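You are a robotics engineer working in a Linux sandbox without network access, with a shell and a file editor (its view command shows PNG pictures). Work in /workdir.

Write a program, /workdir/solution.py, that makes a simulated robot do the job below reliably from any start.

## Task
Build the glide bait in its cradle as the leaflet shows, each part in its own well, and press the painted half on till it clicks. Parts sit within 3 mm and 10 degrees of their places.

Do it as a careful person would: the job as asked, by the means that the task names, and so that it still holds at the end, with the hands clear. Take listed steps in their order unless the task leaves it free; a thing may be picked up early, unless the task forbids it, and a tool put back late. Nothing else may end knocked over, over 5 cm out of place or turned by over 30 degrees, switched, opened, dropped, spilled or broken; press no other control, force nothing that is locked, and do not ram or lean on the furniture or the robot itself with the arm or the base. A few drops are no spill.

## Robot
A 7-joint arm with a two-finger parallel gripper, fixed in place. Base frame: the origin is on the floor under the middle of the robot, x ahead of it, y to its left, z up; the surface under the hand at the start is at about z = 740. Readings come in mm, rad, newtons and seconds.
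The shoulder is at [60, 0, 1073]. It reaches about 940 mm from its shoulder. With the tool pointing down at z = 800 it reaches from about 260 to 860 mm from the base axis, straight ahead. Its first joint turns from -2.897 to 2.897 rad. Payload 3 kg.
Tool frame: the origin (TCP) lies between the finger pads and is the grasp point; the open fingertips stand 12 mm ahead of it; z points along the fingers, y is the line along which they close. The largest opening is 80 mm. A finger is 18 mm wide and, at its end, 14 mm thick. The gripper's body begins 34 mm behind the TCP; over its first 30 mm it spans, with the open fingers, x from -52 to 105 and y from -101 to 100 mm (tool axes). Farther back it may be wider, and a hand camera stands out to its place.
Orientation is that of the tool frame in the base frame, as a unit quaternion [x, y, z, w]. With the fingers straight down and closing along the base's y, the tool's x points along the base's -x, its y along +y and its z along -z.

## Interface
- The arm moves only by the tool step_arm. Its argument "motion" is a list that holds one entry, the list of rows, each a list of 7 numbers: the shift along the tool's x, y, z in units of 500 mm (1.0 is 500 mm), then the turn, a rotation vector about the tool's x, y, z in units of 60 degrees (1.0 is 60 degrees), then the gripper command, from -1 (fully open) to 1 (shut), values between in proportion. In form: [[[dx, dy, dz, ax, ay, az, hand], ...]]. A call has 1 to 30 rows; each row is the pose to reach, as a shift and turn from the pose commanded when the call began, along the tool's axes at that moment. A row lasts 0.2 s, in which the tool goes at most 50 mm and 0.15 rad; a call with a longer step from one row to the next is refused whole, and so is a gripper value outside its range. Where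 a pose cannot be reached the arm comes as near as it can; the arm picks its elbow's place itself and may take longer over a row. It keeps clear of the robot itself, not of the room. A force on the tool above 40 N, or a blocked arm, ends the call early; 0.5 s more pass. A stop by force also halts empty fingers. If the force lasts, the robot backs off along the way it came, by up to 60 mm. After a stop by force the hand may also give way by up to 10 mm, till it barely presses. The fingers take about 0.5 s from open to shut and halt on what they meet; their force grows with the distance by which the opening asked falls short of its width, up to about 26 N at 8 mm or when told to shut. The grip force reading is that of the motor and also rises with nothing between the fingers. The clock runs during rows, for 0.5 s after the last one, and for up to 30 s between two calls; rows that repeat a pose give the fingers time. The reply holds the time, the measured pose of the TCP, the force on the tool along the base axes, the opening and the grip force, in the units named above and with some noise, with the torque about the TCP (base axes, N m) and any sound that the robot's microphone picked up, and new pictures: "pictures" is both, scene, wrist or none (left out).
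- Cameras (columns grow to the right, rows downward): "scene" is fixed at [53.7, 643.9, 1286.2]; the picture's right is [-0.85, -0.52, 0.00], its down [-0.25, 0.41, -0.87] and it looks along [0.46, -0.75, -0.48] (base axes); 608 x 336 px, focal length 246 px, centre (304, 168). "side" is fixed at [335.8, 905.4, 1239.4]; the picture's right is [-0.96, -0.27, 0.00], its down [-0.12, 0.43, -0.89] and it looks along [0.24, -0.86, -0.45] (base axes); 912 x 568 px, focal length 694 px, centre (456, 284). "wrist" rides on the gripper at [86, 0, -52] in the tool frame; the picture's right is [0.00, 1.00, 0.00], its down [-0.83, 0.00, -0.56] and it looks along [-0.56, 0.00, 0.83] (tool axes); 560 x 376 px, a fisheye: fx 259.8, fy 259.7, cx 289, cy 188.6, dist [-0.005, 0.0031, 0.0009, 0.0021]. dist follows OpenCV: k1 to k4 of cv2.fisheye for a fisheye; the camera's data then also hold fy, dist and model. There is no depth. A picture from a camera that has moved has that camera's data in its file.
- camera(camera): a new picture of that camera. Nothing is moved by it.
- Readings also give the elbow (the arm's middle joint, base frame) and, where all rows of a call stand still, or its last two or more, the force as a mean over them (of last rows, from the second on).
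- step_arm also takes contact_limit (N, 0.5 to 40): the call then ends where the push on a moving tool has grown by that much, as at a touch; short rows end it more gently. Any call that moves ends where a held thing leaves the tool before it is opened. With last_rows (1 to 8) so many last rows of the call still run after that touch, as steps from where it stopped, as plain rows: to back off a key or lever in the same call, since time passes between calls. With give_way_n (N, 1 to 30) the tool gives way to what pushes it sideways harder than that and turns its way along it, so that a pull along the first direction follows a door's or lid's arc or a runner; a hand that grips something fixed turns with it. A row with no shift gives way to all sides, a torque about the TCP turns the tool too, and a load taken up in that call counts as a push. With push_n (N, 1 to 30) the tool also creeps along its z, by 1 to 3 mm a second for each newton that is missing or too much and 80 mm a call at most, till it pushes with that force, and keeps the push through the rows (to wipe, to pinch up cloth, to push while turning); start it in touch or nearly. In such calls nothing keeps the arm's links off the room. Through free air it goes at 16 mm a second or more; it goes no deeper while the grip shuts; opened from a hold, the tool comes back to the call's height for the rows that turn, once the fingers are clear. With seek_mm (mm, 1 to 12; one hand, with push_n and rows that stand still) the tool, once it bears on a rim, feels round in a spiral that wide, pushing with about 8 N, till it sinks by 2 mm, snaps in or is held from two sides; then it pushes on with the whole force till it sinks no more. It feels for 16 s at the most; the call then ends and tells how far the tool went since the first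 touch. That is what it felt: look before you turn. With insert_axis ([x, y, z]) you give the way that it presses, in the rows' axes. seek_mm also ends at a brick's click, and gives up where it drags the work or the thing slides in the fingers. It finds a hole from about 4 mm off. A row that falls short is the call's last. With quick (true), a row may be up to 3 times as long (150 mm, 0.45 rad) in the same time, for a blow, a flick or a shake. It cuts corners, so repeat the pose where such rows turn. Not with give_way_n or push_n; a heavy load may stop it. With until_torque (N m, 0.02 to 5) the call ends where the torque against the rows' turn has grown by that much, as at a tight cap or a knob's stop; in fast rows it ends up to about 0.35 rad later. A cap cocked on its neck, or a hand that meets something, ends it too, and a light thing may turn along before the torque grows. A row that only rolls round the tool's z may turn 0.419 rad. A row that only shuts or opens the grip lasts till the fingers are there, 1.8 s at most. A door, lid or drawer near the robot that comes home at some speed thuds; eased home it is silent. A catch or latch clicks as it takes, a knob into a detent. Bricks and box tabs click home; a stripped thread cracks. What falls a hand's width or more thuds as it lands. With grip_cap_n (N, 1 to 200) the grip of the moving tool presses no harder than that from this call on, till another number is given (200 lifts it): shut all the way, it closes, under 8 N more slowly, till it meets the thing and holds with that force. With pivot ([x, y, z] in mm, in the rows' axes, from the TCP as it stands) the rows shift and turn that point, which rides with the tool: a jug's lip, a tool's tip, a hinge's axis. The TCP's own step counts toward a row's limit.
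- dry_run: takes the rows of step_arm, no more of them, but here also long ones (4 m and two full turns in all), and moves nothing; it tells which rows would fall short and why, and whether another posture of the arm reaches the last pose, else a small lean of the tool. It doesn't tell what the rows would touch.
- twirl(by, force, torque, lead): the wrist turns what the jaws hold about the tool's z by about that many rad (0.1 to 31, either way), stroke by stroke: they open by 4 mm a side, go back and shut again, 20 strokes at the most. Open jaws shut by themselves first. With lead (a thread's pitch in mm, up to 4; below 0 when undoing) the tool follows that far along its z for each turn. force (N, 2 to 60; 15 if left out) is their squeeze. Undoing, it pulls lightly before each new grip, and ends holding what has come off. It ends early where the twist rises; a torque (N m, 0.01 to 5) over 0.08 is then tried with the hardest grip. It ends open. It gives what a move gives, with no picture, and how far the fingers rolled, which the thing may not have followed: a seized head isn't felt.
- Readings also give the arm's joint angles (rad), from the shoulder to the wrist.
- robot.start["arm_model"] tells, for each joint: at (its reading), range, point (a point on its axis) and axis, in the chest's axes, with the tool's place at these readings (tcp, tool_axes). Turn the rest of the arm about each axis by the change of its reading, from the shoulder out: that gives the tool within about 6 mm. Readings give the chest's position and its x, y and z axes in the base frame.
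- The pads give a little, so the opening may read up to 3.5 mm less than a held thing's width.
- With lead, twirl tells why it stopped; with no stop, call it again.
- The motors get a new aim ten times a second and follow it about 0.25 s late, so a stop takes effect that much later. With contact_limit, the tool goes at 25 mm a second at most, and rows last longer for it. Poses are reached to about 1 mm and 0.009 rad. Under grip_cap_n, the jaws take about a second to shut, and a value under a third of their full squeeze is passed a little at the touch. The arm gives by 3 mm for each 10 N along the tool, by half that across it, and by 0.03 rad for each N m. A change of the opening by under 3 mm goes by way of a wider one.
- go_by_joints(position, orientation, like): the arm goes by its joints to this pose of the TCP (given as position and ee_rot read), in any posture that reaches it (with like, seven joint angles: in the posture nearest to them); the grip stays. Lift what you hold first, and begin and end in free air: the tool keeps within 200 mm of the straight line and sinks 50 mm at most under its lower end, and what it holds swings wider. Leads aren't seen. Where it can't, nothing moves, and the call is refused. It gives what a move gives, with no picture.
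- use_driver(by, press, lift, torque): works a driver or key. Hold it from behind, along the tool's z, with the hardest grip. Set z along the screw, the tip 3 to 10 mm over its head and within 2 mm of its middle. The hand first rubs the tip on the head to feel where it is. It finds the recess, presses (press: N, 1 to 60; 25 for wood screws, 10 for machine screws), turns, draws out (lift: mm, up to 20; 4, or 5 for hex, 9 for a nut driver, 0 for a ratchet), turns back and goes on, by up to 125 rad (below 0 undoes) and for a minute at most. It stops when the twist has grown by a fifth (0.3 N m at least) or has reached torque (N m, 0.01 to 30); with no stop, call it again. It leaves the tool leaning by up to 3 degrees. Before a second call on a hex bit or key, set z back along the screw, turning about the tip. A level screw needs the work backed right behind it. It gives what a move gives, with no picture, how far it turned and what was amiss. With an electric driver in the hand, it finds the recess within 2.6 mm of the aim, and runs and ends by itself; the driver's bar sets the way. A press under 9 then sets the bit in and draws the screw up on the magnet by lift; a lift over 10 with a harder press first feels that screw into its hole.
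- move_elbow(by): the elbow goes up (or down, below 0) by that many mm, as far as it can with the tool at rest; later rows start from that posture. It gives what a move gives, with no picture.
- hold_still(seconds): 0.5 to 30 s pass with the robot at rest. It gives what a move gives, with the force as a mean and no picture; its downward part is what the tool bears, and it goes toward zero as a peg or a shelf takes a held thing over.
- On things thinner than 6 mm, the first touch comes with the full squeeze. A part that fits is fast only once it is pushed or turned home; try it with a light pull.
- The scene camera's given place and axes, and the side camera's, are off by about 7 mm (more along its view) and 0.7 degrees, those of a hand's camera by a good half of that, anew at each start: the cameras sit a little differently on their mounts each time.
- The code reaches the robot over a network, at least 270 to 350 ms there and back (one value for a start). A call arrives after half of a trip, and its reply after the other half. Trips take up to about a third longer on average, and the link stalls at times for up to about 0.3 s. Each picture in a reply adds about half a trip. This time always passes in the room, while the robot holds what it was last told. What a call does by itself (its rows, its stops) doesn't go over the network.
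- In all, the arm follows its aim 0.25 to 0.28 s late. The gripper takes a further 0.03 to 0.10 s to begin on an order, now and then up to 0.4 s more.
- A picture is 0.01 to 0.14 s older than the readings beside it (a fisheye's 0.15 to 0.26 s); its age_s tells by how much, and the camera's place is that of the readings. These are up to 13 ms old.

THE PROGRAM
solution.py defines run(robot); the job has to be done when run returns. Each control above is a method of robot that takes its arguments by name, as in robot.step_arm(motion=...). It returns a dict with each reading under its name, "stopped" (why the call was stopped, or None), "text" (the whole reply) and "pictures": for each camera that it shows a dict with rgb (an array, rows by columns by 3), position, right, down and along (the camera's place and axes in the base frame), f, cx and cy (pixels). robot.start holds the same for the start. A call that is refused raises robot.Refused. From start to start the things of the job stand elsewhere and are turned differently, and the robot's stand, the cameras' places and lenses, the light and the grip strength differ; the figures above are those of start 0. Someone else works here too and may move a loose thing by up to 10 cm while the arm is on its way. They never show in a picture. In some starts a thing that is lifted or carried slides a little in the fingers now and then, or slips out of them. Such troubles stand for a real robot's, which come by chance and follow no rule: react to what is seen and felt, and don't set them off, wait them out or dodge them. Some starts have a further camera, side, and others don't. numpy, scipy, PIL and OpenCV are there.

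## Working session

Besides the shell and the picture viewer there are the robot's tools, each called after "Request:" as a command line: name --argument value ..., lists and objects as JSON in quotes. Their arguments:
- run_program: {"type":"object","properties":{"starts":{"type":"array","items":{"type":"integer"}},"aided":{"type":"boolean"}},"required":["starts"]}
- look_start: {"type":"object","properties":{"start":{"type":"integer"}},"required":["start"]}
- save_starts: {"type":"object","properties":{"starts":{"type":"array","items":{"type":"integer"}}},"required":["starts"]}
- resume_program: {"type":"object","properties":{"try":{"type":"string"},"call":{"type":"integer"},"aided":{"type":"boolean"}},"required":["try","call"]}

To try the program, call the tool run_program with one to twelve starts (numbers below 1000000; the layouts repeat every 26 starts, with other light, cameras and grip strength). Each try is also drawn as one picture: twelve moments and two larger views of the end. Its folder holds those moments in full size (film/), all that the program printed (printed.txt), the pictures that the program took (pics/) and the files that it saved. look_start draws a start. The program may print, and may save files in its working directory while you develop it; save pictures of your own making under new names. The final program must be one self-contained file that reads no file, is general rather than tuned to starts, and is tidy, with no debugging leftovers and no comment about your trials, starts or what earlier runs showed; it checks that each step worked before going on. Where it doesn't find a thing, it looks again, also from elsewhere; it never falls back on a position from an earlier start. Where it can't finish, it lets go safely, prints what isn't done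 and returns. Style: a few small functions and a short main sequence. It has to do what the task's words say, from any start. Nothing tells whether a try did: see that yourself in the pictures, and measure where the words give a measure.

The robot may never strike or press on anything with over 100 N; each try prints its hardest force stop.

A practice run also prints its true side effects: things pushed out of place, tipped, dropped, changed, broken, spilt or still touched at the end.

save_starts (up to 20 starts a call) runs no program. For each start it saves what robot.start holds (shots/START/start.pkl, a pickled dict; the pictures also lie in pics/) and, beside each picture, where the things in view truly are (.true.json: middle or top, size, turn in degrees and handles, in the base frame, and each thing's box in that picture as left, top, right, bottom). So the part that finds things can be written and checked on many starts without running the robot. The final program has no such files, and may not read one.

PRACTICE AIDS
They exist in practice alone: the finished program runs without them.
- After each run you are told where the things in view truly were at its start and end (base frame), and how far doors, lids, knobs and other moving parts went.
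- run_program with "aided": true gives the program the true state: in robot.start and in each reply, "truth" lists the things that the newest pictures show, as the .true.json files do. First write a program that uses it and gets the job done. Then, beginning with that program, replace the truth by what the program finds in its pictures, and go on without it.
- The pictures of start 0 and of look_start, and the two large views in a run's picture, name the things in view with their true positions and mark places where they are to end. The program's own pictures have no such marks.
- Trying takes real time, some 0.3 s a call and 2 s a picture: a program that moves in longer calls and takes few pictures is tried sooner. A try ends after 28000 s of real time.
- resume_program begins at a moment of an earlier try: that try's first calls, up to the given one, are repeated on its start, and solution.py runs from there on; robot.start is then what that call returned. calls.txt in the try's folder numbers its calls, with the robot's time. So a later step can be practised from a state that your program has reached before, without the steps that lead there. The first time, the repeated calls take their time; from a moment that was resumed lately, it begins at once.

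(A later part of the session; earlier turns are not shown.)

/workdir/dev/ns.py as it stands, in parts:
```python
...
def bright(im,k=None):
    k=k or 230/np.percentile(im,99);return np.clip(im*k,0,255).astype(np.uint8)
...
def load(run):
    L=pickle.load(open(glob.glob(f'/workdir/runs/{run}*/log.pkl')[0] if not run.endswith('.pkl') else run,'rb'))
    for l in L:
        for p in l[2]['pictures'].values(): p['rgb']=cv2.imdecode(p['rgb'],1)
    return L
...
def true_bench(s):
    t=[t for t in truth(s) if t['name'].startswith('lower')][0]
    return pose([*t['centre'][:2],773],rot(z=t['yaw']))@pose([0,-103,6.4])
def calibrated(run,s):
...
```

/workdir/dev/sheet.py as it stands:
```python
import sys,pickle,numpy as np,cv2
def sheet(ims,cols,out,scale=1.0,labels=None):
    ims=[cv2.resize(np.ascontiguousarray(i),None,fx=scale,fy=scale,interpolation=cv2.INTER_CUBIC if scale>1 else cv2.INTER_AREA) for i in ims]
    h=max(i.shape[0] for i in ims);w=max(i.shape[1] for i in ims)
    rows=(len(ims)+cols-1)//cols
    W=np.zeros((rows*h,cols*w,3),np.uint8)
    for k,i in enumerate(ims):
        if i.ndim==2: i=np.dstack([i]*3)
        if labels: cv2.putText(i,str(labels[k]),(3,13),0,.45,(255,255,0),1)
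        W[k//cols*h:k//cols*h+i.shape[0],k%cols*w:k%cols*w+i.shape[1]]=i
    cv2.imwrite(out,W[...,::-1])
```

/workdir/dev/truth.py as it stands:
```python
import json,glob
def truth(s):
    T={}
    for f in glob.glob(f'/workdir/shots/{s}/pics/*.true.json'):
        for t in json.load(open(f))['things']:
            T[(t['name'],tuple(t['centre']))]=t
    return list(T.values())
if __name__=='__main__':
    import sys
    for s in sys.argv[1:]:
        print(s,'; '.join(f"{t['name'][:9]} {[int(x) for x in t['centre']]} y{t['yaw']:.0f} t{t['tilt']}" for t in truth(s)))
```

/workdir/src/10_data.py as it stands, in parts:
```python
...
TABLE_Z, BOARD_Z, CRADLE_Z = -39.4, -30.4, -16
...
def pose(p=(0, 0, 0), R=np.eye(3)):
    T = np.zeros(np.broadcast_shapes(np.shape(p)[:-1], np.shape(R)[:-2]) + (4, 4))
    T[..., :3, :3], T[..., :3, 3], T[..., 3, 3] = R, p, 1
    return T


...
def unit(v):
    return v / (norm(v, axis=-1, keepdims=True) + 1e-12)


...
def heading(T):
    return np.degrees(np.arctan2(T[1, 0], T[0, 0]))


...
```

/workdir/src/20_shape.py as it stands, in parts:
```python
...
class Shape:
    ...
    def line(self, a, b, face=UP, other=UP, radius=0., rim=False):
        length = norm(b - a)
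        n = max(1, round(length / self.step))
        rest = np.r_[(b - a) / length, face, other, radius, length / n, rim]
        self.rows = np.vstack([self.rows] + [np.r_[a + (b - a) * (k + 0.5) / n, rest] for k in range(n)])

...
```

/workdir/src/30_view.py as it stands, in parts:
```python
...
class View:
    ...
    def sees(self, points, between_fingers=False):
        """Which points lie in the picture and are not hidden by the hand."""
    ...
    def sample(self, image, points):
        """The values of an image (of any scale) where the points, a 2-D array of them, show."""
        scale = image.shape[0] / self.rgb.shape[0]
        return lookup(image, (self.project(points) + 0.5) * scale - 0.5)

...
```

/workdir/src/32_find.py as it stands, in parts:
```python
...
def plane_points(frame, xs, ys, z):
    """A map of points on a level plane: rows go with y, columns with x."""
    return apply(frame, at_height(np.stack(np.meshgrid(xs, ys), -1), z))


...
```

```bash
cd /workdir && cat src/30_view.py src/32_find.py src/40_arm.py
```

```text
# ------------------------------------------------------------------------------------------------- pictures
class View:
    """A picture of the hand camera.  `mount` is the camera's correction, shared by all views."""

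    def __init__(self, picture, tool, opening, mount):
        self.rgb, self.tool, self.opening, self.mount = picture["rgb"], tool, opening, mount
        self.focal = np.array([picture["f"], picture["fy"]])
        self.centre, self.dist = np.array([picture["cx"], picture["cy"]]), np.array(picture["dist"])
        axes = np.array([picture["right"], picture["down"], picture["along"]]).T
        self.given = pose(tool[:3, 3], Rot.from_matrix(axes).as_matrix())

    @property
    def camera(self):
        return self.given @ self.mount

    @property
    def eye(self):
        return self.camera[:3, 3]

    def project(self, points):
        q = apply(inv(self.camera), points)
        r = np.hypot(q[..., 0], q[..., 1]) + 1e-9
        off_axis = np.arctan2(r, q[..., 2])
        bent = off_axis * np.polyval(np.r_[self.dist[::-1], 1], off_axis ** 2)
        return q[..., :2] * (bent / r)[..., None] * self.focal + self.centre

    def sees(self, points, between_fingers=False):
        """Which points lie in the picture and are not hidden by the hand."""
        uv = self.project(points)
        ok = (uv[..., 1] > 4) & (norm(uv - self.centre, axis=-1) < 262)
        local, eye = apply(inv(self.tool), points), apply(inv(self.tool), self.eye)
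        x, z = (FINGER_HALF + 1, TIP + 1) if not between_fingers else (24, -30)
        ok &= (local[..., 0] - eye[0]) * (z - eye[2]) > (local[..., 2] - eye[2]) * (x - eye[0])
        if between_fingers:
            for side in (1, -1):
                y0, y1 = sorted([side * (self.opening / 2 + 0.2), side * (self.opening / 2 + FINGER_THICK + 3)])
                ok &= ~behind_box(local, eye, (-FINGER_HALF - 0.5, y0, -40), (FINGER_HALF + 0.5, y1, TIP + 0.5))
        return ok

    def sample(self, image, points):
        """The values of an image (of any scale) where the points, a 2-D array of them, show."""
        scale = image.shape[0] / self.rgb.shape[0]
        return lookup(image, (self.project(points) + 0.5) * scale - 0.5)

    @cached_property
    def tensor(self):
        """Products of the relative colour gradients, at twice the picture's scale."""
        image = cv2.resize(self.rgb.astype(np.float32), None, fx=2, fy=2, interpolation=cv2.INTER_CUBIC)
        image = cv2.GaussianBlur(image, (0, 0), 1.1)
        level = 4 * (cv2.GaussianBlur(image, (0, 0), 7) + 12)
        gx, gy = cv2.Sobel(image, -1, 1, 0) / level, cv2.Sobel(image, -1, 0, 1) / level
        return np.dstack([cv2.transform(g, np.ones((1, 3))) for g in (gx * gx, gx * gy, gy * gy)])

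    def edge_strength(self, uv, normals):
        """The squared relative gradient along the normals, less that across them."""
        J = lookup(self.tensor, uv * 2 + 0.5)
        nx, ny = normals[..., 0], normals[..., 1]
        along = J[..., 0] * nx * nx + 2 * J[..., 1] * nx * ny + J[..., 2] * ny * ny
        return np.maximum(3 * along - 2 * (J[..., 0] + J[..., 2]), 0)


def lookup(image, uv):
    uv = uv.astype(np.float32)
    return cv2.remap(image, uv[..., 0], uv[..., 1], cv2.INTER_LINEAR, borderMode=cv2.BORDER_REPLICATE)


def edginess(strength):
    """0 to 1: how surely a squared gradient is an edge."""
    return strength / (strength + 0.05 ** 2)


def seen_edges(shape, T, view, hidden=None, held=False):
    """The shape's edges in a picture: points, pixels, normals, pixels moved per mm of shift, lengths in pixels."""
    P, tangent, length = shape.edges(T, view.eye)
    keep = view.sees(P, held) if hidden is None else view.sees(P, held) & ~hidden(P, view.eye)
    P, tangent, length = P[keep], tangent[keep], length[keep]
    uv = view.project(P[:, None] + 0.1 * np.eye(4, 3, -1))
    slope = (uv[:, 1:] - uv[:, :1]) / 0.1
    normals = unit(np.einsum("nk,nkd->nd", tangent, slope))[:, ::-1] * (1, -1)
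    pull = np.einsum("nkd,nd->nk", slope, normals)
    return P, uv[:, 0], normals, pull, length * norm(pull, axis=1)


def edge_offsets(view, uv, normals, reach):
    """How far along its normal each point is drawn by the edges within about `reach` pixels, and how firmly."""
    steps = np.linspace(-2.5, 2.5, int(11 + 3 * reach)) * reach
    strength = view.edge_strength(uv[:, None] + normals[:, None] * steps[:, None], normals[:, None])
    kernel = np.exp(-0.5 * (steps / reach) ** 2)
    weights = strength * kernel
    offsets = weights @ steps / (weights.sum(1) + 1e-9)
    return offsets * (1 + 0.7 / reach ** 2), edginess(weights.sum(1) / kernel.sum() * max(1, reach / 1.5))


def fit(shape, T, views, reaches=(3, 2, 1.4, 1), spread=(30,) * 6, calibrate=False, **sight):
    """Moves the pose T till the shape's edges lie on those of the pictures.  `spread` tells how far (mm, degrees,
    along the thing's own axes) T may be off.  With `calibrate` the camera's mount is fitted too."""
    first, size = T, 12 if calibrate else 6
    prior = np.r_[1 / np.square(spread), [0.01] * 6][:size]
    for reach in np.repeat(reaches, 3):
        H, g = np.diag(prior), np.zeros(size)
        back = inv(T) @ first
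        g[:6] = prior[:6] * np.r_[back[:3, 3], rotvec(back)]
        for view in views:
            P, uv, normals, pull, length = seen_edges(shape, T, view, **sight)
            if len(P) < 4:
                continue
            offsets, firm = edge_offsets(view, uv, normals, reach)
            J = np.hstack([sign * np.hstack([pull @ F[:3, :3], np.radians(np.cross(P - F[:3, 3], pull) @ F[:3, :3])])
                           for sign, F in ((1, T), (-1, view.camera))[:size // 6]])
            weights = firm * length / 6 / (reach ** 2 + offsets ** 2)
            H, g = H + J.T * weights @ J, g + J.T * weights @ offsets
        step = np.linalg.solve(H, g)
        T = T @ pose(step[:3], rot(*step[3:6]))
        if calibrate:
            views[0].mount[:] = views[0].mount @ pose(step[6:9], rot(*step[9:]))
    return T


def match(shape, T, views, **sight):
    """How much of the shape's edges the pictures bear out: the share, and the length in pixels."""
    found, total = 0, 1e-9
    for view in views:
        _, uv, normals, _, length = seen_edges(shape, T, view, **sight)
        if len(uv):
            found += edginess(view.edge_strength(uv[:, None], normals[:, None]))[:, 0] @ length
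            total += length.sum()
    return found / total, total


# ------------------------------------------------------------------------------------------------- finding things
def plane_points(frame, xs, ys, z):
    """A map of points on a level plane: rows go with y, columns with x."""
    return apply(frame, at_height(np.stack(np.meshgrid(xs, ys), -1), z))


def likeness(name, scale):
    """A rough top view of one of the three large things on the wooden board."""
    xs, ys = np.arange(-168, 168.), np.arange(-48, 48.) if name == "cradle" else np.arange(-40, 40.)
    xy = grid(ys, xs)[:, ::-1]
    image = np.tile(np.float32((150, 105, 60)), (len(xy), 1))
    if name == "cradle":
        image[inside(rectangle(*CRADLE[:4]), xy)] = (55, 55, 55)
    image[inside(OUTLINE, xy)] = COLOURS[name]
    if name == "lower half":
        image[(norm(xy[:, None] - [well[1:] for well in LEAFLET], axis=2) < 6).any(1)] = (70, 60, 45)
    image = cv2.GaussianBlur(image.reshape(len(ys), len(xs), 3), (0, 0), 2)
    return np.log(cv2.resize(image, None, fx=1 / scale, fy=1 / scale, interpolation=cv2.INTER_AREA) + 10)


def spot(name, view, z, scale=4):
    """The pose in which the large thing looks most like the picture, and how like it is (1 at best)."""
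    span, image, best = np.arange(-700, 701, scale), likeness(name, scale), (-1, None)
    frame = pose(at_height(view.eye[:2] + 150 * unit(view.camera[:2, 2]), 0))
    points = plane_points(frame, span, span, z)
    top = np.log(view.sample(cv2.GaussianBlur(view.rgb, (0, 0), 0.7), points).astype(np.float32) + 10)
    unseen = ~view.sees(points)
    top[unseen] = top[~unseen].mean(0) + np.random.default_rng(0).normal(0, 0.3, (unseen.sum(), 3))
    for yaw in range(0, 180, 3):
        turned = cv2.warpAffine(top, cv2.getRotationMatrix2D((len(span) // 2,) * 2, yaw, 1), top.shape[:2],
                                borderMode=cv2.BORDER_REFLECT)
        for flip in (0, 1):
            scores = cv2.matchTemplate(turned, np.rot90(image, 2 * flip).copy(), cv2.TM_CCOEFF_NORMED)
            _, score, _, corner = cv2.minMaxLoc(scores)
            if score > best[0]:
                xy = span[0] + scale * (corner + (np.array(image.shape[1::-1]) - 1) / 2)
                best = score, frame @ pose(R=rot(z=yaw)) @ pose((*xy, z), rot(z=180 * flip))
    return best[::-1]


def oddness(top):
    """How much each point of a top view stands out from the straight bands that run through it."""
    odd = []
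    for axis in (0, 1):
        coarse = cv2.resize(top, None, fx=1 / (1 + 3 * axis), fy=1 / (4 - 3 * axis), interpolation=cv2.INTER_AREA)
        band = median_filter(coarse, size=(1, 23, 1) if axis else (23, 1, 1))
        difference = top - cv2.resize(band, top.shape[1::-1])
        grey = difference.mean(2, keepdims=True)
        odd.append(np.sqrt(grey[..., 0] ** 2 + 4 * np.square(difference - grey).sum(2)))
    return np.minimum(np.minimum(*odd), 0.8)


def mosaic(views, frame):
    """The bench from above: its oddness, its logarithmic colour with the table as grey, and where it was seen."""
    points = plane_points(frame, MAP_X, MAP_Y, BOARD_Z)
    total = np.zeros(points.shape[:2] + (5,), np.float32)
    for view in views:
        rays = view.eye - points
        weight = np.clip((unit(rays)[..., 2] - 0.55) / 0.3, 0, 1) * (200 / norm(rays, axis=2)) ** 2
        x, y, w, h = cv2.boundingRect((weight > 0).astype(np.uint8))
        box = np.s_[y:y + h, x:x + w]
        top = np.log(view.sample(cv2.GaussianBlur(view.rgb, (0, 0), 0.6), points[box]).astype(np.float32) + 8)
        total[box] += np.dstack([oddness(top), top, np.ones((h, w))]) * (weight[box] * view.sees(points[box]))[..., None]
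    seen, mean = total[..., 4] > 0.1, total / (total[..., 4:] + 1e-6)
    table = np.median(mean[seen & (MAP_Y < BOARD[2] - 10)[:, None]], 0)
    return mean[..., 0] * seen, mean[..., 1:4] - table[1:4], seen


def edge_maps(view, middle, half=170):
    """Blurred maps of the edges round a point, one below the other for eight directions, and their corner."""
    corner = np.round(view.project(middle)) - half
    uv = np.stack(np.meshgrid(np.arange(2 * half), np.arange(2 * half)), -1) + corner
    maps = [edginess(view.edge_strength(uv, np.array([np.cos(a), np.sin(a)]))) for a in np.arange(8) * np.pi / 8]
    return np.vstack([cv2.GaussianBlur(m.astype(np.float32), (0, 0), 1.5) for m in maps]), corner


def rough_poses(kind, views, middle, grounds, ups):
    """Poses of a part near a point, for each way that it may lie, with the best-fitting ones first."""
    shape, found = SHAPES[kind], []
    maps = [edge_maps(view, middle) for view in views]
    centre = (shape.points.max(0) + shape.points.min(0)) / 2
    size = norm(shape.points - centre, axis=1).max()
    shifts = at_height(grid(*[np.linspace(-1, 1, 17) * (6 + size / 2.5)] * 2), 0)
    for up in ups:
        turns = [0] if kind in RADII and up[2] > 0.99 else np.linspace(0, 360, int(12 + 1.8 * size), endpoint=False)
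        for R, ground in ((rot(z=turn) @ swing(up, UP), ground) for turn in turns for ground in grounds):
            T = pose(at_height(middle[:2] - (R @ centre)[:2], ground - (shape.points @ R[2]).min()), R)
            scores = np.zeros(len(shifts))
            for view, (image, corner) in zip(views, maps):
                P, uv, normals, _, length = seen_edges(shape, T, view)
                if len(P):
                    sheet = np.round(np.arctan2(normals[:, 1], normals[:, 0]) * 8 / np.pi) % 8 * image.shape[1]
                    moved = view.project(P.mean(0) + shifts) - view.project(P.mean(0))
                    spots = np.clip((uv - corner)[:, None] + moved, 0, image.shape[1] - 1)
                    scores += length @ (lookup(image, spots + sheet[:, None, None] * (0, 1)) - 0.25)
            found.append((scores.max(), pose(shifts[scores.argmax()]) @ T))
    return [T for _, T in sorted(found, key=lambda item: -item[0])]


def merit(kind, T, views):
    share, length = match(SHAPES[kind], T, views)
    return (share - 0.4) * np.sqrt(length)


def identify(kinds, views, middle, grounds, leaning=False):
    """Which of the kinds lies near the point, and how."""
    found = []
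    for kind in kinds:
        ups = [UP, *unit(np.array(RESTS[kind], float)), *(up for up in SPHERE if leaning and (kind in PLATES or up[2] > -0.2))]
        for T in rough_poses(kind, views, middle, grounds, ups)[:10]:
            found.append((kind, fit(SHAPES[kind], T, views, spread=(10, 10, 10, 20, 20, 20))))
    return max(found, key=lambda item: merit(*item, views))


# ------------------------------------------------------------------------------------------------- the arm
def azimuth(p):
    return np.degrees(np.arctan2(p[..., 1] - SHOULDER[1], p[..., 0] - SHOULDER[0]))


def to_turns(T):
    """Tool poses as rows of x, y, z, a lean about x and about y, and a yaw on the side that the wrist allows."""
    axis = np.cross(-UP, T[..., :3, 2])
    lean = unit(axis) * angle(-UP, T[..., :3, 2])[..., None]
    level = Rot.from_rotvec(-lean, degrees=True).as_matrix() @ T[..., :3, :3] @ DOWN
    middle = azimuth(T[..., :3, 3]) + WRIST_MIDDLE
    yaw = (np.degrees(np.arctan2(level[..., 1, 0], level[..., 0, 0])) - middle + 180) % 360 - 180 + middle
    return np.concatenate([T[..., :3, 3], lean[..., :2], yaw[..., None]], -1)


def from_turns(q):
    lean, yaw = Rot.from_rotvec(q[..., 3:] * (1, 1, 0), degrees=True), Rot.from_rotvec(q[..., 3:] * UP, degrees=True)
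    return pose(q[..., :3], (lean * yaw).as_matrix() @ DOWN)


def path(poses, step=40, turn=7.5):
    """The poses in steps from the first of the given ones through the others."""
    corners, steps = to_turns(np.array(poses)), []
    for a, b in zip(corners[:-1], corners[1:]):
        n = max(norm(b[:3] - a[:3]) / step, norm(b[3:] - a[3:]) / turn)
        steps += list(np.linspace(a, b, int(n) + 2)[1:])
    return from_turns(np.array(steps))


def in_reach(T, spare=0):
    """Which of the tool poses the arm can take."""
    p, along = T[..., :3, 3] - SHOULDER, T[..., :3, 2]
    side = unit(np.cross(UP, p))
    wrist = p - 207 * along - 88 * unit(np.cross(along, side))
    span, out = norm(wrist, axis=-1), np.cross(side, UP)
    forearm = np.arccos(np.clip((392.8 ** 2 + span ** 2 - 326.6 ** 2) / (2 * 392.8 * span), -1, 1))
    lean_out = np.arctan2(np.sum(along * out, -1), -along[..., 2])
    bend = 77.9 - np.degrees(lean_out + forearm - np.arcsin(wrist[..., 2] / span))
    roll = to_turns(T)[..., 5] - azimuth(T[..., :3, 3]) - WRIST_MIDDLE
    return (span < 712 - spare) & (span > 270) & (bend > spare - 27) & (abs(roll) < 152 - spare)


class Arm:
    """The robot, with the pose last commanded (`aim`) and the one last measured (`tool`)."""

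    def __init__(self, robot):
        self.robot, self.reply = robot, robot.start
        self.aim, self.grip = self.tool, self.reply["opening"]
        self.mount = pose(CAMERA_AT @ CAMERA_AXES)

    @property
    def tool(self):
        return pose(self.reply["position"], Rot.from_quat(self.reply["ee_rot"]).as_matrix())

    def send(self, poses, **options):
        """One call of step_arm.  Tells whether it ran to its end."""
        steps = inv(self.aim) @ np.array(poses)
        rows = np.c_[steps[:, :3, 3] / 500, rotvec(steps) / 60, np.full(len(steps), max(1 - self.grip / 40, -1))]
        self.reply = self.robot.step_arm(motion=[rows.tolist()], **options)
        done = not self.reply["stopped"] and "out of reach" not in self.reply["text"]
        self.aim = poses[-1] if done and "push_n" not in options else self.tool
        return done

    def move(self, *poses, step=40, rest=0, pictures="none", **options):
        """Moves through the poses and rests there for so many rows.  Tells whether nothing stopped it."""
        steps = path([self.aim, *poses], step)
        steps = [*steps, *[steps[-1]] * rest]
        while len(steps) > 22:
            if not self.send(steps[:20], **options):
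                return False
            steps = steps[20:]
        return self.send(steps, pictures=pictures, **options)

    def go(self, *poses, **options):
        if not self.move(*poses, **options):
            raise Trouble(self.reply["stopped"] or "the arm fell short")

    def settle(self, T, within=0.45):
        """Works off what is left between the tool and T across the tool's way down."""
        for _ in range(4):
            error = (T[:3, 3] - self.tool[:3, 3])
            if norm(error[:2]) < within and abs(error[2]) < 1:
                break
            self.go(pose(error) @ self.aim)

    def fingers(self, opening):
        self.grip = opening
        self.send([self.aim])

    def holds(self, width):
        return self.grip == 0 and width - 4.2 < self.reply["opening"] < width + 1.5

    def picture(self, *poses):
        """Moves through the poses, if there are any, and takes a picture at rest."""
        self.go(*poses or [self.aim], rest=2 if poses else 0, pictures="wrist")
        return View(self.reply["pictures"]["wrist"], self.tool, self.reply["opening"], self.mount)


def aimed(target, R, distance, right=0, up=20):
    """The tool pose, turned by R, in whose picture the target shows so many degrees off the middle."""
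    ray = unit(np.stack(np.broadcast_arrays(np.tan(np.radians(right)), -np.tan(np.radians(up)), 1), -1))
    local = CAMERA_AT + np.asarray(distance)[..., None] * ray @ CAMERA_AXES.T
    return pose(target - np.einsum("...ij,...j->...i", R, local), R)
```

```bash
cd /workdir && cat src/50_bench.py src/60_plan.py dev/ns.py
```

```text
# ------------------------------------------------------------------------------------------------- the bench
HAND = np.vstack([box_points(low, high, 14 if high[2] > -100 else 28) for low, high in HAND_BOXES])
HAND = HAND[(HAND[:, 2] > -62) | (abs(HAND[:, 0]) > 53) | (abs(HAND[:, 1]) > 54) | (abs(HAND[:, 0]) == 34)]
FINGER = np.vstack([box_points((-FINGER_HALF, 0, -4), (FINGER_HALF, FINGER_THICK, TIP), 6),
                    box_points((-FINGER_HALF, 2, -30), (FINGER_HALF, 24, -17), 9)])


def finger_points(opening):
    one = FINGER + (0, opening / 2, 0)
    return np.vstack([one, one * (1, -1, 1)])


def cells(points):
    """The rows and columns of bench points in the maps."""
    return tuple(np.clip(np.round(points[..., k] - axis[0]), 0, len(axis) - 1).astype(int)
                 for k, axis in ((1, MAP_Y), (0, MAP_X)))


def grown(image, by):
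    return cv2.dilate(image.astype(np.uint8) if image.dtype == bool else image,
                      cv2.getStructuringElement(cv2.MORPH_ELLIPSE, (2 * by + 1,) * 2))


def stamp(heights, points, top=None):
    """Raises a height map under the convex outline of the points."""
    hull = cv2.convexHull(np.int32(cells(points)[::-1]).T)
    x, y, w, h = cv2.boundingRect(hull)
    mask, box = cv2.fillConvexPoly(np.zeros((h, w), np.uint8), np.int32(hull - (x, y)), 1), heights[y:y + h, x:x + w]
    np.maximum(box, points[:, 2].max() if top is None else top, out=box, where=mask > 0)


def fixtures():
    heights = np.full((len(MAP_Y), len(MAP_X)), TABLE_Z, np.float32)
    for box in [BOARD, CRADLE, *BLOCKS, *BACKDROP]:
        stamp(heights, rectangle(*box[:4]), box[4])
    for post in POSTS:
        stamp(heights, circle(4, 8, post), 0)
    leaflet = abs(MAP_X) < LEAFLET_X
    heights[:, leaflet] = np.maximum(heights[:, leaflet], TABLE_Z + (MAP_Y[:, None] - LEAFLET_Y) * LEAFLET_SLOPE)
    return heights


class Thing:
    """Something loose.  Till it has been located, only its rough outline and the kinds it may be are known."""

    def __init__(self, kinds, outline, weight=1.):
        self.kinds, self.outline, self.weight, self.T = kinds, outline, weight, None

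    @property
    def middle(self):
        return (self.outline.min(0) + self.outline.max(0)) / 2

    def put(self, kind, T):
        self.kinds, self.T, self.outline = [kind], T, apply(T, SHAPES[kind].points)
        if kind == "painted half":
            self.outline = apply(T, at_height(OUTLINE, HALF_THICK))
        return self

    def solids(self):
        """Convex pieces that cover it: a part's peg is taller than its wire or plate."""
        if self.T is None or self.kinds[0] in RADII or self.kinds[0] in COLOURS:
            return [self.outline]
        peg = (abs(SHAPES[self.kinds[0]].points[:, :2]) < (6.1, 3.1)).all(1)
        return [self.outline[peg], self.outline[~peg]]


class Bench:
    """What is known of the bench: its frame, the two halves, the loose parts and the seated ones by their wells."""

    def __init__(self, frame):
        self.frame, self.ground, self.halves, self.loose, self.seated = frame, fixtures(), {}, [], {}

    def local(self, points):
        return apply(inv(self.frame), points)

    def well(self, well):
        return self.frame @ pose((*well[1:], 0))

    def heights(self, without=None):
        heights = self.ground.copy()
        for thing in [*self.halves.values(), *self.loose, *self.seated.values()]:
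            for solid in thing.solids() if thing is not without and thing.weight > 0.2 else []:
                stamp(heights, self.local(solid))
        return heights

    def grounds(self, point, within=14):
        """The heights of the level grounds near a point, in the base frame."""
        near = self.ground[cells(self.local(point + at_height(grid(*[np.arange(-within, within + 1)] * 2), 0)))]
        return [self.frame[2, 3] + z for z in (TABLE_Z, BOARD_Z, CRADLE_Z) if (abs(near - z) < 0.1).any()]

    def gaps(self, tools, opening, without=None, load=np.zeros((0, 3))):
        """For each tool pose, the least height over what is under them: of the fingers with their load, and of
        the hand less a margin."""
        tools = (inv(self.frame) @ tools).astype(np.float32)
        for points, heights in ((np.vstack([finger_points(opening), load]), grown(self.heights(without), 1)),
                                (HAND, grown(self.heights(), 7) + 2)):
            moved = (apply(batch, points) for batch in np.array_split(tools, len(tools) // 500 + 1))
            yield np.concatenate([(P[..., 2] - heights[cells(P)]).min(1) for P in moved])

    def room(self, *pose_and_opening, **carried):
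        return np.minimum(*self.gaps(*pose_and_opening, **carried))

    def take_stock(self, views):
        """Lists the loose things in the pictures: fins by their colour, the others by standing out."""
        odd, colour, free = mosaic(views, self.frame)
        tint = cv2.GaussianBlur(colour[..., ::2] - colour[..., 1:2], (0, 0), 1)
        hue = np.where(free & (norm(tint, axis=2) > 0.6), np.degrees(np.arctan2(tint[..., 1], tint[..., 0])), 180)
        self.ground, self.loose = fixtures(), []
        for cloth in patches(abs(hue + 5) < 20, 2500):
            stamp(self.ground, cloth, CLOTH_TOP)
        taken = self.heights() > CRADLE_Z - 1
        free &= ~taken
        doubtful = (grown(taken & (MAP_Y < BOARD[3])[:, None], 14) | grown(self.ground > BOARD_Z + 1, 4)) > 0
        for kind, (low, high) in HUES.items():
            found = patches(free & (hue > low) & (hue < high), 200)
            sizes = [np.minimum(norm(tint[cells(p)], axis=1), 2) @ np.where(doubtful[cells(p)], 0.3, 1) for p in found]
            if found and all(well[0] != kind for well in self.seated):
                fin = Thing([kind], self.rough_outline(found[np.argmax(sizes)]))
                self.loose.append(fin)
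        free &= self.heights() == self.ground
        doubtful |= grown(self.heights() > self.ground, 10) > 0
        odd = cv2.GaussianBlur(odd * free, (0, 0), 4)
        for j, i in np.argwhere((odd == grown(odd, 10)) & (odd > 0.14) & free):
            off = {kind: norm(tint[j - 3:j + 4, i - 3:i + 4].mean((0, 1)) - TINTS[kind]) for kind in TINTS}
            kinds = [kind for kind in TINTS if off[kind] < min(off.values()) + 0.25]
            outline = self.rough_outline(circle(8, 8, (MAP_X[i], MAP_Y[j])))
            self.loose.append(Thing(kinds, outline, odd[j, i] * (0.25 if doubtful[j, i] else 1)))

    def rough_outline(self, xy):
        ground = min(np.median(self.ground[cells(xy)]), CRADLE_Z)
        return apply(self.frame, np.vstack([at_height(xy, ground), at_height(xy, ground + 19)]))


def patches(mask, least):
    """The bench points of each patch of a map with so many cells at least, the largest first."""
    _, labels, stats, _ = cv2.connectedComponentsWithStats(cv2.morphologyEx(np.uint8(mask), cv2.MORPH_OPEN, np.ones((3, 3))))
    large = [k + 1 for k in np.argsort(-stats[1:, 4]) if stats[k + 1, 4] >= least]
    return [np.argwhere(labels == k)[:, ::-1] + (MAP_X[0], MAP_Y[0]) for k in large]


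# ------------------------------------------------------------------------------------------------- planning
def route(bench, start, end, opening, **carried):
    """The lowest clear way between two tool poses, as the poses to go through."""
    ways = [[end]]
    for lift, back in grid([0, 15, 35, 70, 120, 180], [0, 50, 120]):
        top = max(start[2, 3], end[2, 3]) + lift
        ways.append([pose(at_height(T[:2, 3] - back * unit(T[:2, 3] - SHOULDER[:2]), top), T[:3, :3])
                     for T in (start, end)] + [end])
    steps = [path([start, *way], 9, 5) for way in ways]
    gaps = np.split(bench.room(np.concatenate([[start, end], *steps]), opening, **carried),
                    np.cumsum([2] + [len(s) for s in steps[:-1]]))
    enough = min(gaps[0].min() - 0.5, 8)
    faults = [max(enough - gap.min(), 0) + 0.5 * (~in_reach(s, -4)).sum() for gap, s in zip(gaps[1:], steps)]
    return ways[np.argmin(faults)]


def awkwardness(tools):
    """A cost for tool poses that lean, twist the wrist or lie at the edge of the arm's reach."""
    q = to_turns(tools)
    roll = q[:, 5] - azimuth(q[:, :3]) - WRIST_MIDDLE
    return np.square(norm(q[:, 3:5], axis=1) / 30) + np.square(roll / 150) ** 2 + 0.7 * ~in_reach(tools, 14)


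def next_look(bench, thing, earlier, tool, opening):
    """A tool pose for a close picture of the thing from another side than in the earlier views."""
    size = norm(thing.outline[:, :2] - thing.middle[:2], axis=1).max()
    yaw, pitch, farther, right, up = grid(np.arange(0, 360, 15), [-20, 0, 15], [0, 25, 60, 110], [-28, 0, 28],
                                          [-5, 19]).T
    yaw = yaw + to_turns(tool)[5]
    tools = aimed(thing.middle, rot(z=yaw) @ rot(y=pitch) @ DOWN, 90 + 0.8 * size + farther, right, up)
    rays = apply(tools, [CAMERA_AT])[:, 0] - thing.middle
    cost = farther / 25 + awkwardness(tools) + np.maximum(angle(rays, UP) - 30, 0) / 8 + 0.5 * (right == 0)
    cost += abs(to_turns(tools)[:, 5] - to_turns(tool)[5]) / 70
    if earlier:
        cost += np.maximum(50 - np.min([angle(rays, view.eye - thing.middle) for view in earlier], 0), 0) / 6
    cost[~in_reach(tools, 6) | (bench.room(tools, opening) < 8)] = np.inf
    if np.isinf(cost.min()):
        raise Trouble("there is no room for a look")
    return tools[cost.argmin()]


def grips_on(kind, side, width, face, pitches):
    """The grips on two faces of a peg, whose half sizes are given; `side` turns y across them."""
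    pitch, deep, aside = grid(pitches, np.arange(-5, 8), [0, -3, 3, -6, 6, -9, 9]).T
    tools = pose(R=side @ rot(y=pitch) @ DOWN) @ pose(np.c_[aside, 0 * deep, deep - TIP])
    touching = grid(np.linspace(-face[0], face[0], 6), [0], np.linspace(-face[1], face[1], 16)) @ side.T
    x, _, z = np.moveaxis(apply(inv(tools), touching), -1, 0)
    cover = np.clip(np.minimum(FINGER_HALF - abs(x), TIP - z) / 2 + 0.5, 0, 1).mean(1) * face[1] / 7.5
    x, y, z = np.moveaxis(apply(inv(tools), SHAPES[kind].points), -1, 0)
    in_the_way = (abs(y) > width / 2 + 0.3) & (abs(x) < FINGER_HALF + 1.1) & (z < TIP + 1.1) | (z < -28)
    ok = (cover > 0.2) & ~in_the_way.any(1)
    cost = 14 * np.maximum(0.38 - cover, 0) + np.square(aside / 7) + np.maximum(deep - 3, 0) / 10
    return tools[ok], np.full(ok.sum(), width), cost[ok]


@cache
def grips(kind):
    """The ways to hold a part: tool poses in its frame, the widths between the fingers, and costs."""
    if kind in RADII:
        r = RADII[kind]
        sets = [(rot(), 2 * r, (1, 7.5), np.arange(-90, 90, 5)), (rot(x=90), 18, (0.7 * r, 0.7 * r), [0])]
    else:
        sets = [(rot(z=turn), *((12, (2.5, 7.5)) if turn % 180 else (6, (5, 7.5))), np.arange(-180, 180, 6))
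                for turn in (0, 90, 180, 270)]
        sets += [(rot(x=turn) @ rot(y=90), 18, (2, 5), np.arange(0, 360, 15)) for turn in (-90, 90)]
    return [np.concatenate(column) for column in zip(*[grips_on(kind, *one) for one in sets])]


def equals(kind):
    """The turns that leave a part as it was."""
    if kind in RADII:
        turn, flip = grid(np.arange(0, 360, 15), [0, 180]).T
        return pose(R=rot(z=turn) @ rot(y=flip))
    return pose(R=np.array([rot()] + {"hanger": [rot(y=180)], "tie": [rot(x=180)]}.get(kind, [])))


def righted(kind, T):
    """The part's pose and those into which the closing fingers would tip a leaning peg, each with the angle and
    with the width that the fingers have to close on for it."""
    up, found = T[2, :3], [(T, 0, 0)]
    for k, width, axis in ((0, 12, (0, 1, 0)), (1, 6, (-1, 0, 0))) if kind not in RADII else ():
        lean = np.degrees(np.arctan(up[k] / (up[2] + 1e-9)))
        if 6 < abs(lean) < 52 and abs(up[1 - k]) < 0.6:
            foot = pose(np.eye(3)[k] * (1 - width / 2) * np.sign(up[k]) - 9 * UP * np.sign(up[2]))
            found += [(T @ foot @ pose(R=rot(*np.multiply(axis, share * lean))) @ inv(foot), abs(share * lean), width)
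                      for share in (0.35, 0.7, 1)]
    return found


class Plan:
    """How to take a part: the tool's pose for it, the grip in the part's frame, and where the part is to go."""

    def __init__(self, pick, grip, width, opening, place):
        self.pick, self.grip, self.width, self.opening, self.place = pick, grip, width, opening, place


def cheapest(bench, tools, costs, opening, without):
    """For each grip (a column of tool poses), the best of those that are in reach and clear: its row and cost."""
    costs = np.where(-tools[..., 2, 2] > 0.55, costs, np.inf)
    open_ = np.isfinite(costs)
    costs[open_] += np.where(in_reach(tools[open_], 3), awkwardness(tools[open_]), np.inf)
    openings = np.broadcast_to(opening, costs.shape)
    for width in np.unique(openings):
        chosen = np.isfinite(costs) & (openings == width)
        if chosen.any():
            fingers, hand = bench.gaps(tools[chosen], width, without)
            costs[chosen] += np.where(np.minimum(fingers, hand) > 0.6, 0.5 / np.maximum(fingers, 0.6)
                                      + 2 / (np.maximum(hand, 0) + 1), np.inf)
    return costs.argmin(0), costs.min(0)


def plan_move(bench, thing, places, place_costs, into_well):
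    """The best way to take the thing to one of the places (poses of the part), or None."""
    kind = thing.kinds[0]
    holds, widths, costs = grips(kind)
    short = np.maximum(1 - apply(holds, [(-FINGER_HALF, 0, TIP), (FINGER_HALF, 0, TIP)])[..., 2].min(1), 0)
    if into_well:
        costs = np.where((short < 4) & (holds[:, 2, 2] < -0.8), costs + short / 2.5, np.inf)
    usable = np.flatnonzero(np.isfinite(costs))
    variants = [(T @ S, *rest) for T, *rest in righted(kind, thing.T) for S in equals(kind)]
    starts, tips, needed = map(np.array, zip(*variants))
    tipping = np.where((needed[:, None] == widths[usable]) | (tips[:, None] == 0), tips[:, None] / 14, np.inf)
    gaps = 8 + 2 * np.round(tips / 5)[:, None]
    picks = starts[:, None] @ holds[usable]
    rows, pick_costs = cheapest(bench, picks, tipping + costs[usable], widths[usable] + gaps, thing)
    best = [k for k in np.argsort(pick_costs)[:600] if np.isfinite(pick_costs[k])]
    if not best:
        return None
    chosen = usable[best]
    ends = places[:, None] @ pose(short[chosen, None] * UP * into_well)
    spots, total = cheapest(bench, ends @ holds[chosen], place_costs[:, None] + pick_costs[best], widths[chosen], thing)
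    k = total.argmin()
    if np.isinf(total[k]):
        return None
    row, g = rows[best[k]], chosen[k]
    plan = Plan(picks[row, best[k]], holds[g], widths[g], widths[g] + gaps[row, 0], ends[spots[k], k])
    plan.cost, plan.tip = total[k], tips[row]
    return plan


def plan_insertion(bench, thing, well):
    places = bench.well(well) @ np.array([S for S in equals(well[0]) if S[2, 2] > 0])
    return plan_move(bench, thing, places, np.zeros(len(places)), True)


def plan_parking(bench, thing):
    """A way to stand the thing up on a free spot of the table."""
    kind, heights = thing.kinds[0], bench.heights(thing)
    spots = [xy for xy in grid([0, 90, -90, 180, -180, 270, -270], [-160, -210])
             if heights[cells(xy + grid(*[np.arange(-80, 81, 2)] * 2))].max() < BOARD_Z - 1]
    if not spots:
        return None
    spot = min(spots, key=lambda xy: norm(xy - bench.local(thing.middle)[:2] / 3))
    tilts = np.array([(0, 0)] + [t * np.array(way) for t in (6, 12) for way in ((1, 0), (-1, 0), (0, 1), (0, -1))])
    upright = rot(*tilts.T), norm(tilts, axis=1) / 5
    as_it_lies = (thing.T @ equals(kind))[:, :3, :3], np.zeros(len(equals(kind)))
    for stances, costs in upright, as_it_lies:
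        yaw, k = grid(np.arange(0, 360, 30), np.arange(len(costs))).T
        R = rot(z=yaw) @ stances[k]
        lowest = (R[:, 2] @ SHAPES[kind].points.T).min(1)
        places = bench.frame @ pose(np.c_[np.tile(spot, (len(R), 1)), TABLE_Z - lowest], R)
        plan = plan_move(bench, thing, places, costs[k], False)
        if plan:
            return plan


"""loads the src pieces into one namespace for offline work"""
import glob,sys,pickle,os
sys.path.insert(0,'/workdir/dev')
for _f in sorted(glob.glob('/workdir/src/*.py')): exec(compile(open(_f).read(),_f,'exec'))
from sheet import sheet
np.set_printoptions(suppress=True,linewidth=170,precision=2)
def bright(im,k=None):
    k=k or 230/np.percentile(im,99);return np.clip(im*k,0,255).astype(np.uint8)
def new_mount(): return pose([0,42.0,-92.3])@np.eye(4)
def overlay(view,items,centre,half=None,n=240,**sight):
    c=view.project(np.array(centre,float)); half=half or 45
    k=n/(2*half); M=np.array([[k,0,n/2-k*c[0]],[0,k,n/2-k*c[1]]])
    im=bright(cv2.warpAffine(view.rgb,M,(n,n),flags=cv2.INTER_CUBIC))
    for shape,T,col in items:
        uv=seen_edges(shape,T,view,**sight)[1]
        for q in uv*k+M[:,2]: cv2.circle(im,tuple((q*8).astype(int).tolist()),6,col,-1,cv2.LINE_AA,3)
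    return im
def old_views(f,mount):
    V=[]
    for l in pickle.load(open(f,'rb')):
        pic=l['rep']['pictures']['wrist'];v=View(pic,pose(l['p'],l['R']),80,mount);v.tag=l['tag']
        v.given=pose(pic['position'],v.given[:3,:3]);V.append(v)
    return V
def load(run):
    L=pickle.load(open(glob.glob(f'/workdir/runs/{run}*/log.pkl')[0] if not run.endswith('.pkl') else run,'rb'))
    for l in L:
        for p in l[2]['pictures'].values(): p['rgb']=cv2.imdecode(p['rgb'],1)
    return L
def views_of(L,mount=None):
    mount=pose(CAMERA_AT@CAMERA_AXES) if mount is None else mount;V=[]
    for k,(name,kw,r,tag) in enumerate(L):
        if r['pictures']:
            v=View(r['pictures']['wrist'],pose(r['position'],Rot.from_quat(r['ee_rot']).as_matrix()),r['opening'],mount);v.tag=tag;v.k=k;V.append(v)
    return V
from truth import truth
def true_bench(s):
    t=[t for t in truth(s) if t['name'].startswith('lower')][0]
    return pose([*t['centre'][:2],773],rot(z=t['yaw']))@pose([0,-103,6.4])
def calibrated(run,s):
    f=f'/workdir/dev/cache/{run}_mount.pkl';V=views_of(load(run))
    if os.path.exists(f): V[0].mount[:],T=pickle.load(open(f,'rb'));return V,T
    L=[v for v in V if v.tag=='cal'];face=face_shape(LEAFLET)
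    T=fit(face,true_bench(s)@pose([0,103,-6.4]),L,(10,7,5,3,2,1.4,1,1),calibrate=True)
    print(s,T[:3,3],rotvec(T),V[0].mount[:3,3]-CAMERA_AT@CAMERA_AXES,rotvec(V[0].mount),np.round(match(face,T,L),2))
    for v in L: del v.tensor
    pickle.dump((V[0].mount,T),open(f,'wb'));return V,T
```

Request:
run_program --starts '[3]' --aided true

```text
start 3: the program ran to its end; ended at 15 s after 7 calls; force stops 1, the hardest at 40 N; side effects: none; picture: runs/009_start3/film.png
truly, at the start (base frame, mm): lower bait half middle [661.0, 99.0, 765.0], turned -90.0 degrees; grey lead weight middle [608.0, -188.0, 758.0], turned 126.0 degrees; grey lead weight middle [734.0, -97.0, 758.0], turned 109.0 degrees; grey lead weight middle [562.0, -307.0, 749.0], turned 116.0 degrees; grey lead weight middle [637.0, -151.0, 758.0], turned -178.0 degrees; brass rattle middle [803.0, 133.0, 749.0], turned 156.0 degrees; brass rattle middle [669.0, -191.0, 758.0], turned -160.0 degrees; brass rattle middle [601.0, -261.0, 758.0], turned -93.0 degrees; blue dowel middle [558.0, -82.0, 758.0], turned -40.0 degrees; blue dowel middle [778.0, -117.0, 758.0], turned -49.0 degrees; short hook hanger middle [569.0, -230.0, 754.0], turned -170.0 degrees; short hook hanger middle [574.0, -370.0, 749.0], turned -60.0 degrees; long line tie middle [780.0, -289.0, 750.0], turned 104.0 degrees; green back fin middle [676.0, 483.0, 748.0], turned -85.0 degrees; yellow back fin middle [567.0, 440.0, 754.0], turned 161.0 degrees; red belly fin middle [557.0, 306.0, 754.0], turned 174.0 degrees
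truly, at the end (base frame, mm): lower bait half middle [661.0, 99.0, 765.0], turned -90.0 degrees; grey lead weight middle [608.0, -188.0, 758.0], turned 126.0 degrees; grey lead weight middle [734.0, -97.0, 758.0], turned 109.0 degrees; grey lead weight middle [562.0, -307.0, 749.0], turned 116.0 degrees; grey lead weight middle [637.0, -151.0, 758.0], turned -178.0 degrees; brass rattle middle [803.0, 133.0, 749.0], turned 156.0 degrees; brass rattle middle [669.0, -191.0, 758.0], turned -160.0 degrees; brass rattle middle [601.0, -261.0, 758.0], turned -93.0 degrees; blue dowel middle [558.0, -82.0, 758.0], turned -40.0 degrees; blue dowel middle [778.0, -117.0, 758.0], turned -49.0 degrees; short hook hanger middle [569.0, -230.0, 754.0], turned -170.0 degrees; short hook hanger middle [574.0, -370.0, 749.0], turned -60.0 degrees; long line tie middle [780.0, -289.0, 750.0], turned 104.0 degrees; green back fin middle [676.0, 483.0, 748.0], turned -85.0 degrees; yellow back fin middle [567.0, 440.0, 754.0], turned 161.0 degrees; red belly fin middle [557.0, 306.0, 754.0], turned 174.0 degrees
cloth edge touch [469.2 170.2 -16.3] [-0.6, 0.4, 2.1] stopped in row 13: the force on the tool
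Traceback (most recent call last):
  File "solution.py", line 966, in run
    try: _run(r)
         ~~~~^^^
  File "solution.py", line 933, in run
    probe('cloth mid', (500, 175, 25), (500, 175, -34), 90)
    ~~~~~^^^^^^^^^^^^^^^^^^^^^^^^^^^^^^^^^^^^^^^^^^^^^^^^^^
  File "solution.py", line 926, in probe
    arm.go(at(a[0], a[1], top, yaw, lean)); arm.go(at(*a, yaw, lean))
    ~~~~~~^^^^^^^^^^^^^^^^^^^^^^^^^^^^^^^^
  File "solution.py", line 581, in go
    raise Trouble(self.reply["stopped"] or "the arm fell short")
<run_path>.Trouble: stopped in row 1: the force on the tool passed its limit at 40 N (the readings are from after the stop); the commanded pose is now the measured one

calls 7 pictures 1 cpu 0 wall 19 sim 14.8
```

View /workdir/runs/009_start3/film.png

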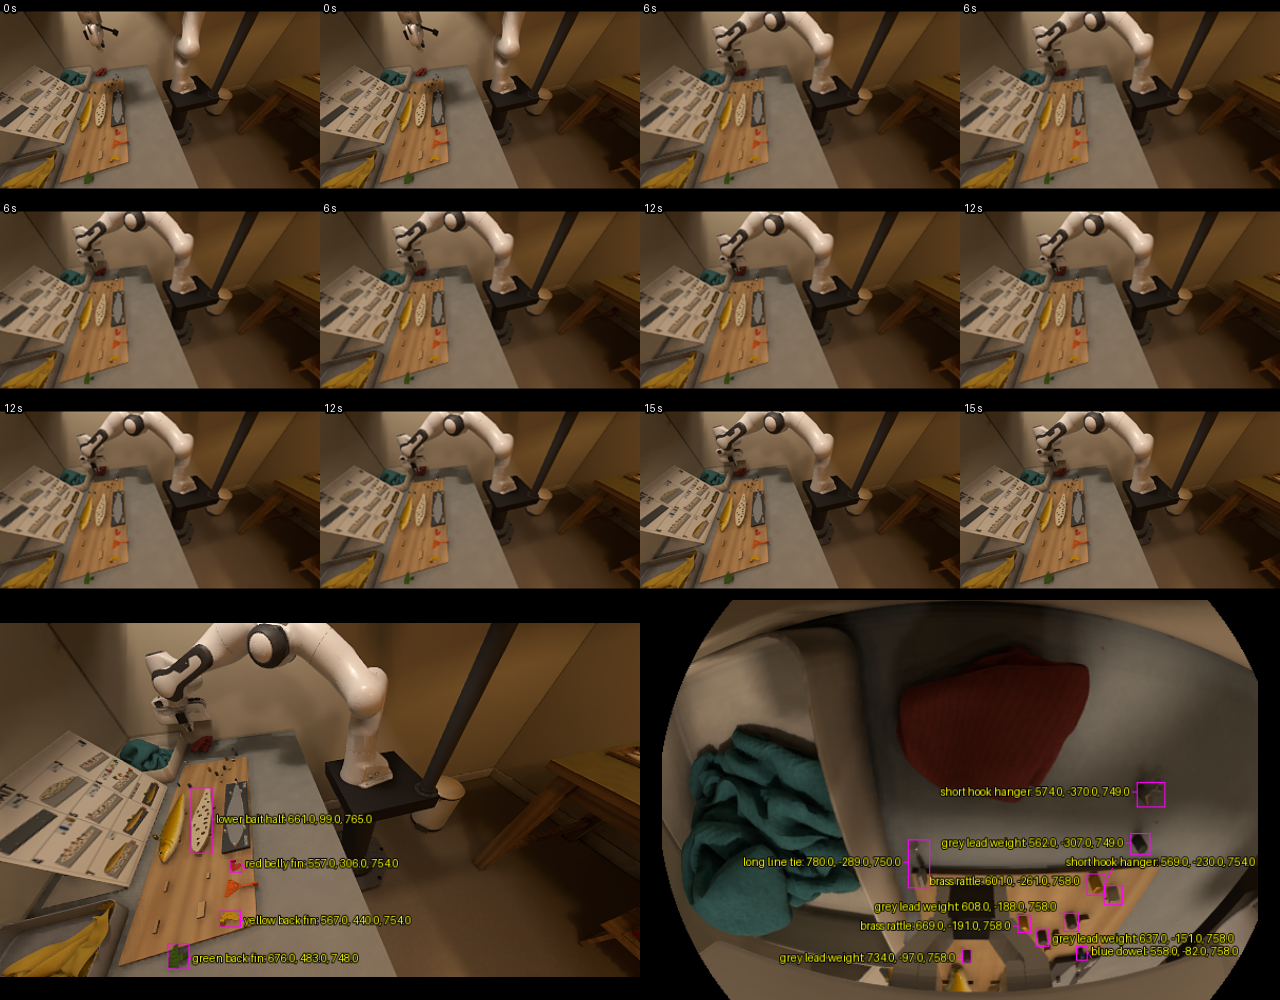

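```bash
cd /workdir && cat > /tmp/a.py <<'E'
exec(open('/workdir/dev/ns.py').read())
L=load('009_start3');B=true_bench(3)
for n,kw,r,tag in L:
    T=pose(r['position'],Rot.from_quat(r['ee_rot']).as_matrix())
    print(n,r['t'],(inv(B)@T)[:3,3],heading(inv(B)@T),r['ft_force'],r['wrist_torque'],r['stopped'],r['joint angles'],r['elbow'])
print(L[-1][2]['text'])
E
python3 /tmp/a.py
```

```text
start 0.0 [126.6  -7.9 317.9] -90.00000000000001 [0.6, -0.3, -0.2] [0.01, -0.02, 0.0] None [-0.016, -0.188, -0.038, 2.215, -0.009, 1.115, -0.051] [83.0, -2.8, 1397.9]
step_arm 2.5 [401.  102.7 161.4] -89.77081718752444 [-0.4, 0.2, 0.8] [0.0, 0.0, 0.0] None [-0.293, 0.518, -0.199, 1.695, 0.122, 0.942, -0.543] [271.4, -80.4, 1305.1]
step_arm 6.0 [468.1 171.6  87.8] 0.16185205398400065 [0.1, -0.5, -0.6] [0.0, -0.02, -0.02] None [-0.557, 0.937, 0.084, 1.157, -0.079, 1.054, -2.04] [323.9, -155.6, 1193.3]
step_arm 7.4 [467.3 172.   37.9] -0.16213861770687998 [-0.4, 0.4, -0.4] [0.0, -0.02, 0.0] None [-0.555, 1.018, 0.08, 1.143, -0.082, 0.986, -2.033] [330.4, -161.3, 1166.9]
step_arm 10.8 [468.9 171.2  -3.9] -0.1620239922187112 [-0.6, 0.4, 2.1] [0.03, -0.12, 0.04] stopped in row 13: the force on the tool changed by as much as was asked; the commanded pose now lies on the row's line, as far along as the tool got [-0.557, 1.096, 0.08, 1.112, -0.086, 0.934, -2.037] [334.5, -160.9, 1144.5]
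step_arm 12.1 [466.  170.6  37. ] 0.40491467552378363 [0.3, -0.1, 0.3] [0.05, -0.01, 0.0] None [-0.559, 1.009, 0.086, 1.162, -0.089, 0.974, -2.039] [327.6, -160.9, 1170.7]
step_arm 13.5 [464.9 170.4  86.1] 0.32416196140827497 [0.3, 0.7, 0.5] [-0.01, 0.02, 0.02] None [-0.562, 0.925, 0.093, 1.183, -0.086, 1.037, -2.039] [320.4, -155.9, 1201.0]
step_arm 14.8 [481.8 174.2  87.3] 0.3244524145139958 [0.3, 0.7, -0.1] [-0.02, 0.02, 0.01] stopped in row 1: the force on the tool passed its limit at 40 N (the readings are from after the stop); the commanded pose is now the measured one [-0.569, 0.976, 0.087, 1.089, -0.089, 1.079, -2.054] [320.9, -165.3, 1181.3]
t: 14.8
position: [732.2, -382.8, 866.7]
ee_rot: [0.709, -0.705, 0.002, 0.003]
ft_force: [0.3, 0.7, -0.1]
wrist_torque: [-0.02, 0.02, 0.01]
opening: 0.1
gripper_force: 24.7
joint angles: [-0.569, 0.976, 0.087, 1.089, -0.089, 1.079, -2.054]
elbow: [320.9, -165.3, 1181.3]
joints allow a turn about the tool's z of: [4.363, -1.745]
chest position: [0.0, 0.1, 1073.1]
chest axes: [[1.0, 0.0, 0.0], [0.0, 1.0, -0.0001], [0.0, 0.0001, 1.0]]
stops so far: 1, the hardest at 40 N
stopped in row 1: the force on the tool passed its limit at 40 N (the readings are from after the stop); the commanded pose is now the measured one
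```

```bash
cd /workdir && cat > /tmp/a.py <<'E'
exec(open('/workdir/dev/ns.py').read())
out=[]
for s in (12,19):
    V,T=calibrated(f'008_start{s}',s)
    B=T@pose([0,-103,6.4])
    print(s,(inv(true_bench(s))@B)[:3,3],heading(inv(true_bench(s))@B))
    S=[v for v in V if v.tag=='survey']
    xs,ys=np.arange(120,620,.5),np.arange(330,90,-.5)
    P=plane_points(B,xs,ys,TABLE_Z)
    best=np.zeros(P.shape[:2]);im=np.zeros(P.shape,np.uint8)
    for v in S:
        w=unit(v.eye-P)[...,2]*v.sees(P);m=w>best;best[m]=w[m];im[m]=v.sample(v.rgb,P)[m]
    im=bright(im)
    for x in range(150,620,50):
        cv2.line(im,(int((x-120)*2),0),(int((x-120)*2),8),(255,255,0));cv2.putText(im,str(x),(int((x-120)*2),20),0,.4,(255,255,0))
    for y in range(100,330,25):
        cv2.line(im,(0,int((330-y)*2)),(8,int((330-y)*2)),(255,255,0));cv2.putText(im,str(y),(10,int((330-y)*2)),0,.4,(255,255,0))
    out.append(im)
    print([ (inv(B)@v.camera)[:3,3].round().tolist() for v in S[-8:]])
cv2.imwrite('/tmp/o.png',np.vstack(out)[...,::-1])
E
python3 /tmp/a.py
```

```text
12 [-0.18  1.17 -0.47] 0.004294273375421158
[[231.0, -185.0, 162.0], [229.0, -64.0, 159.0], [227.0, 55.0, 159.0], [214.0, 115.0, 157.0], [362.0, 75.0, 160.0], [402.0, 46.0, 159.0], [407.0, -64.0, 160.0], [409.0, -184.0, 162.0]]
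19 [-0.84  0.83 -0.48] -0.07002284072250171
[[233.0, -190.0, 159.0], [233.0, -68.0, 159.0], [231.0, 50.0, 159.0], [225.0, 151.0, 159.0], [360.0, 87.0, 157.0], [413.0, 50.0, 160.0], [412.0, -69.0, 159.0], [411.0, -189.0, 162.0]]
```

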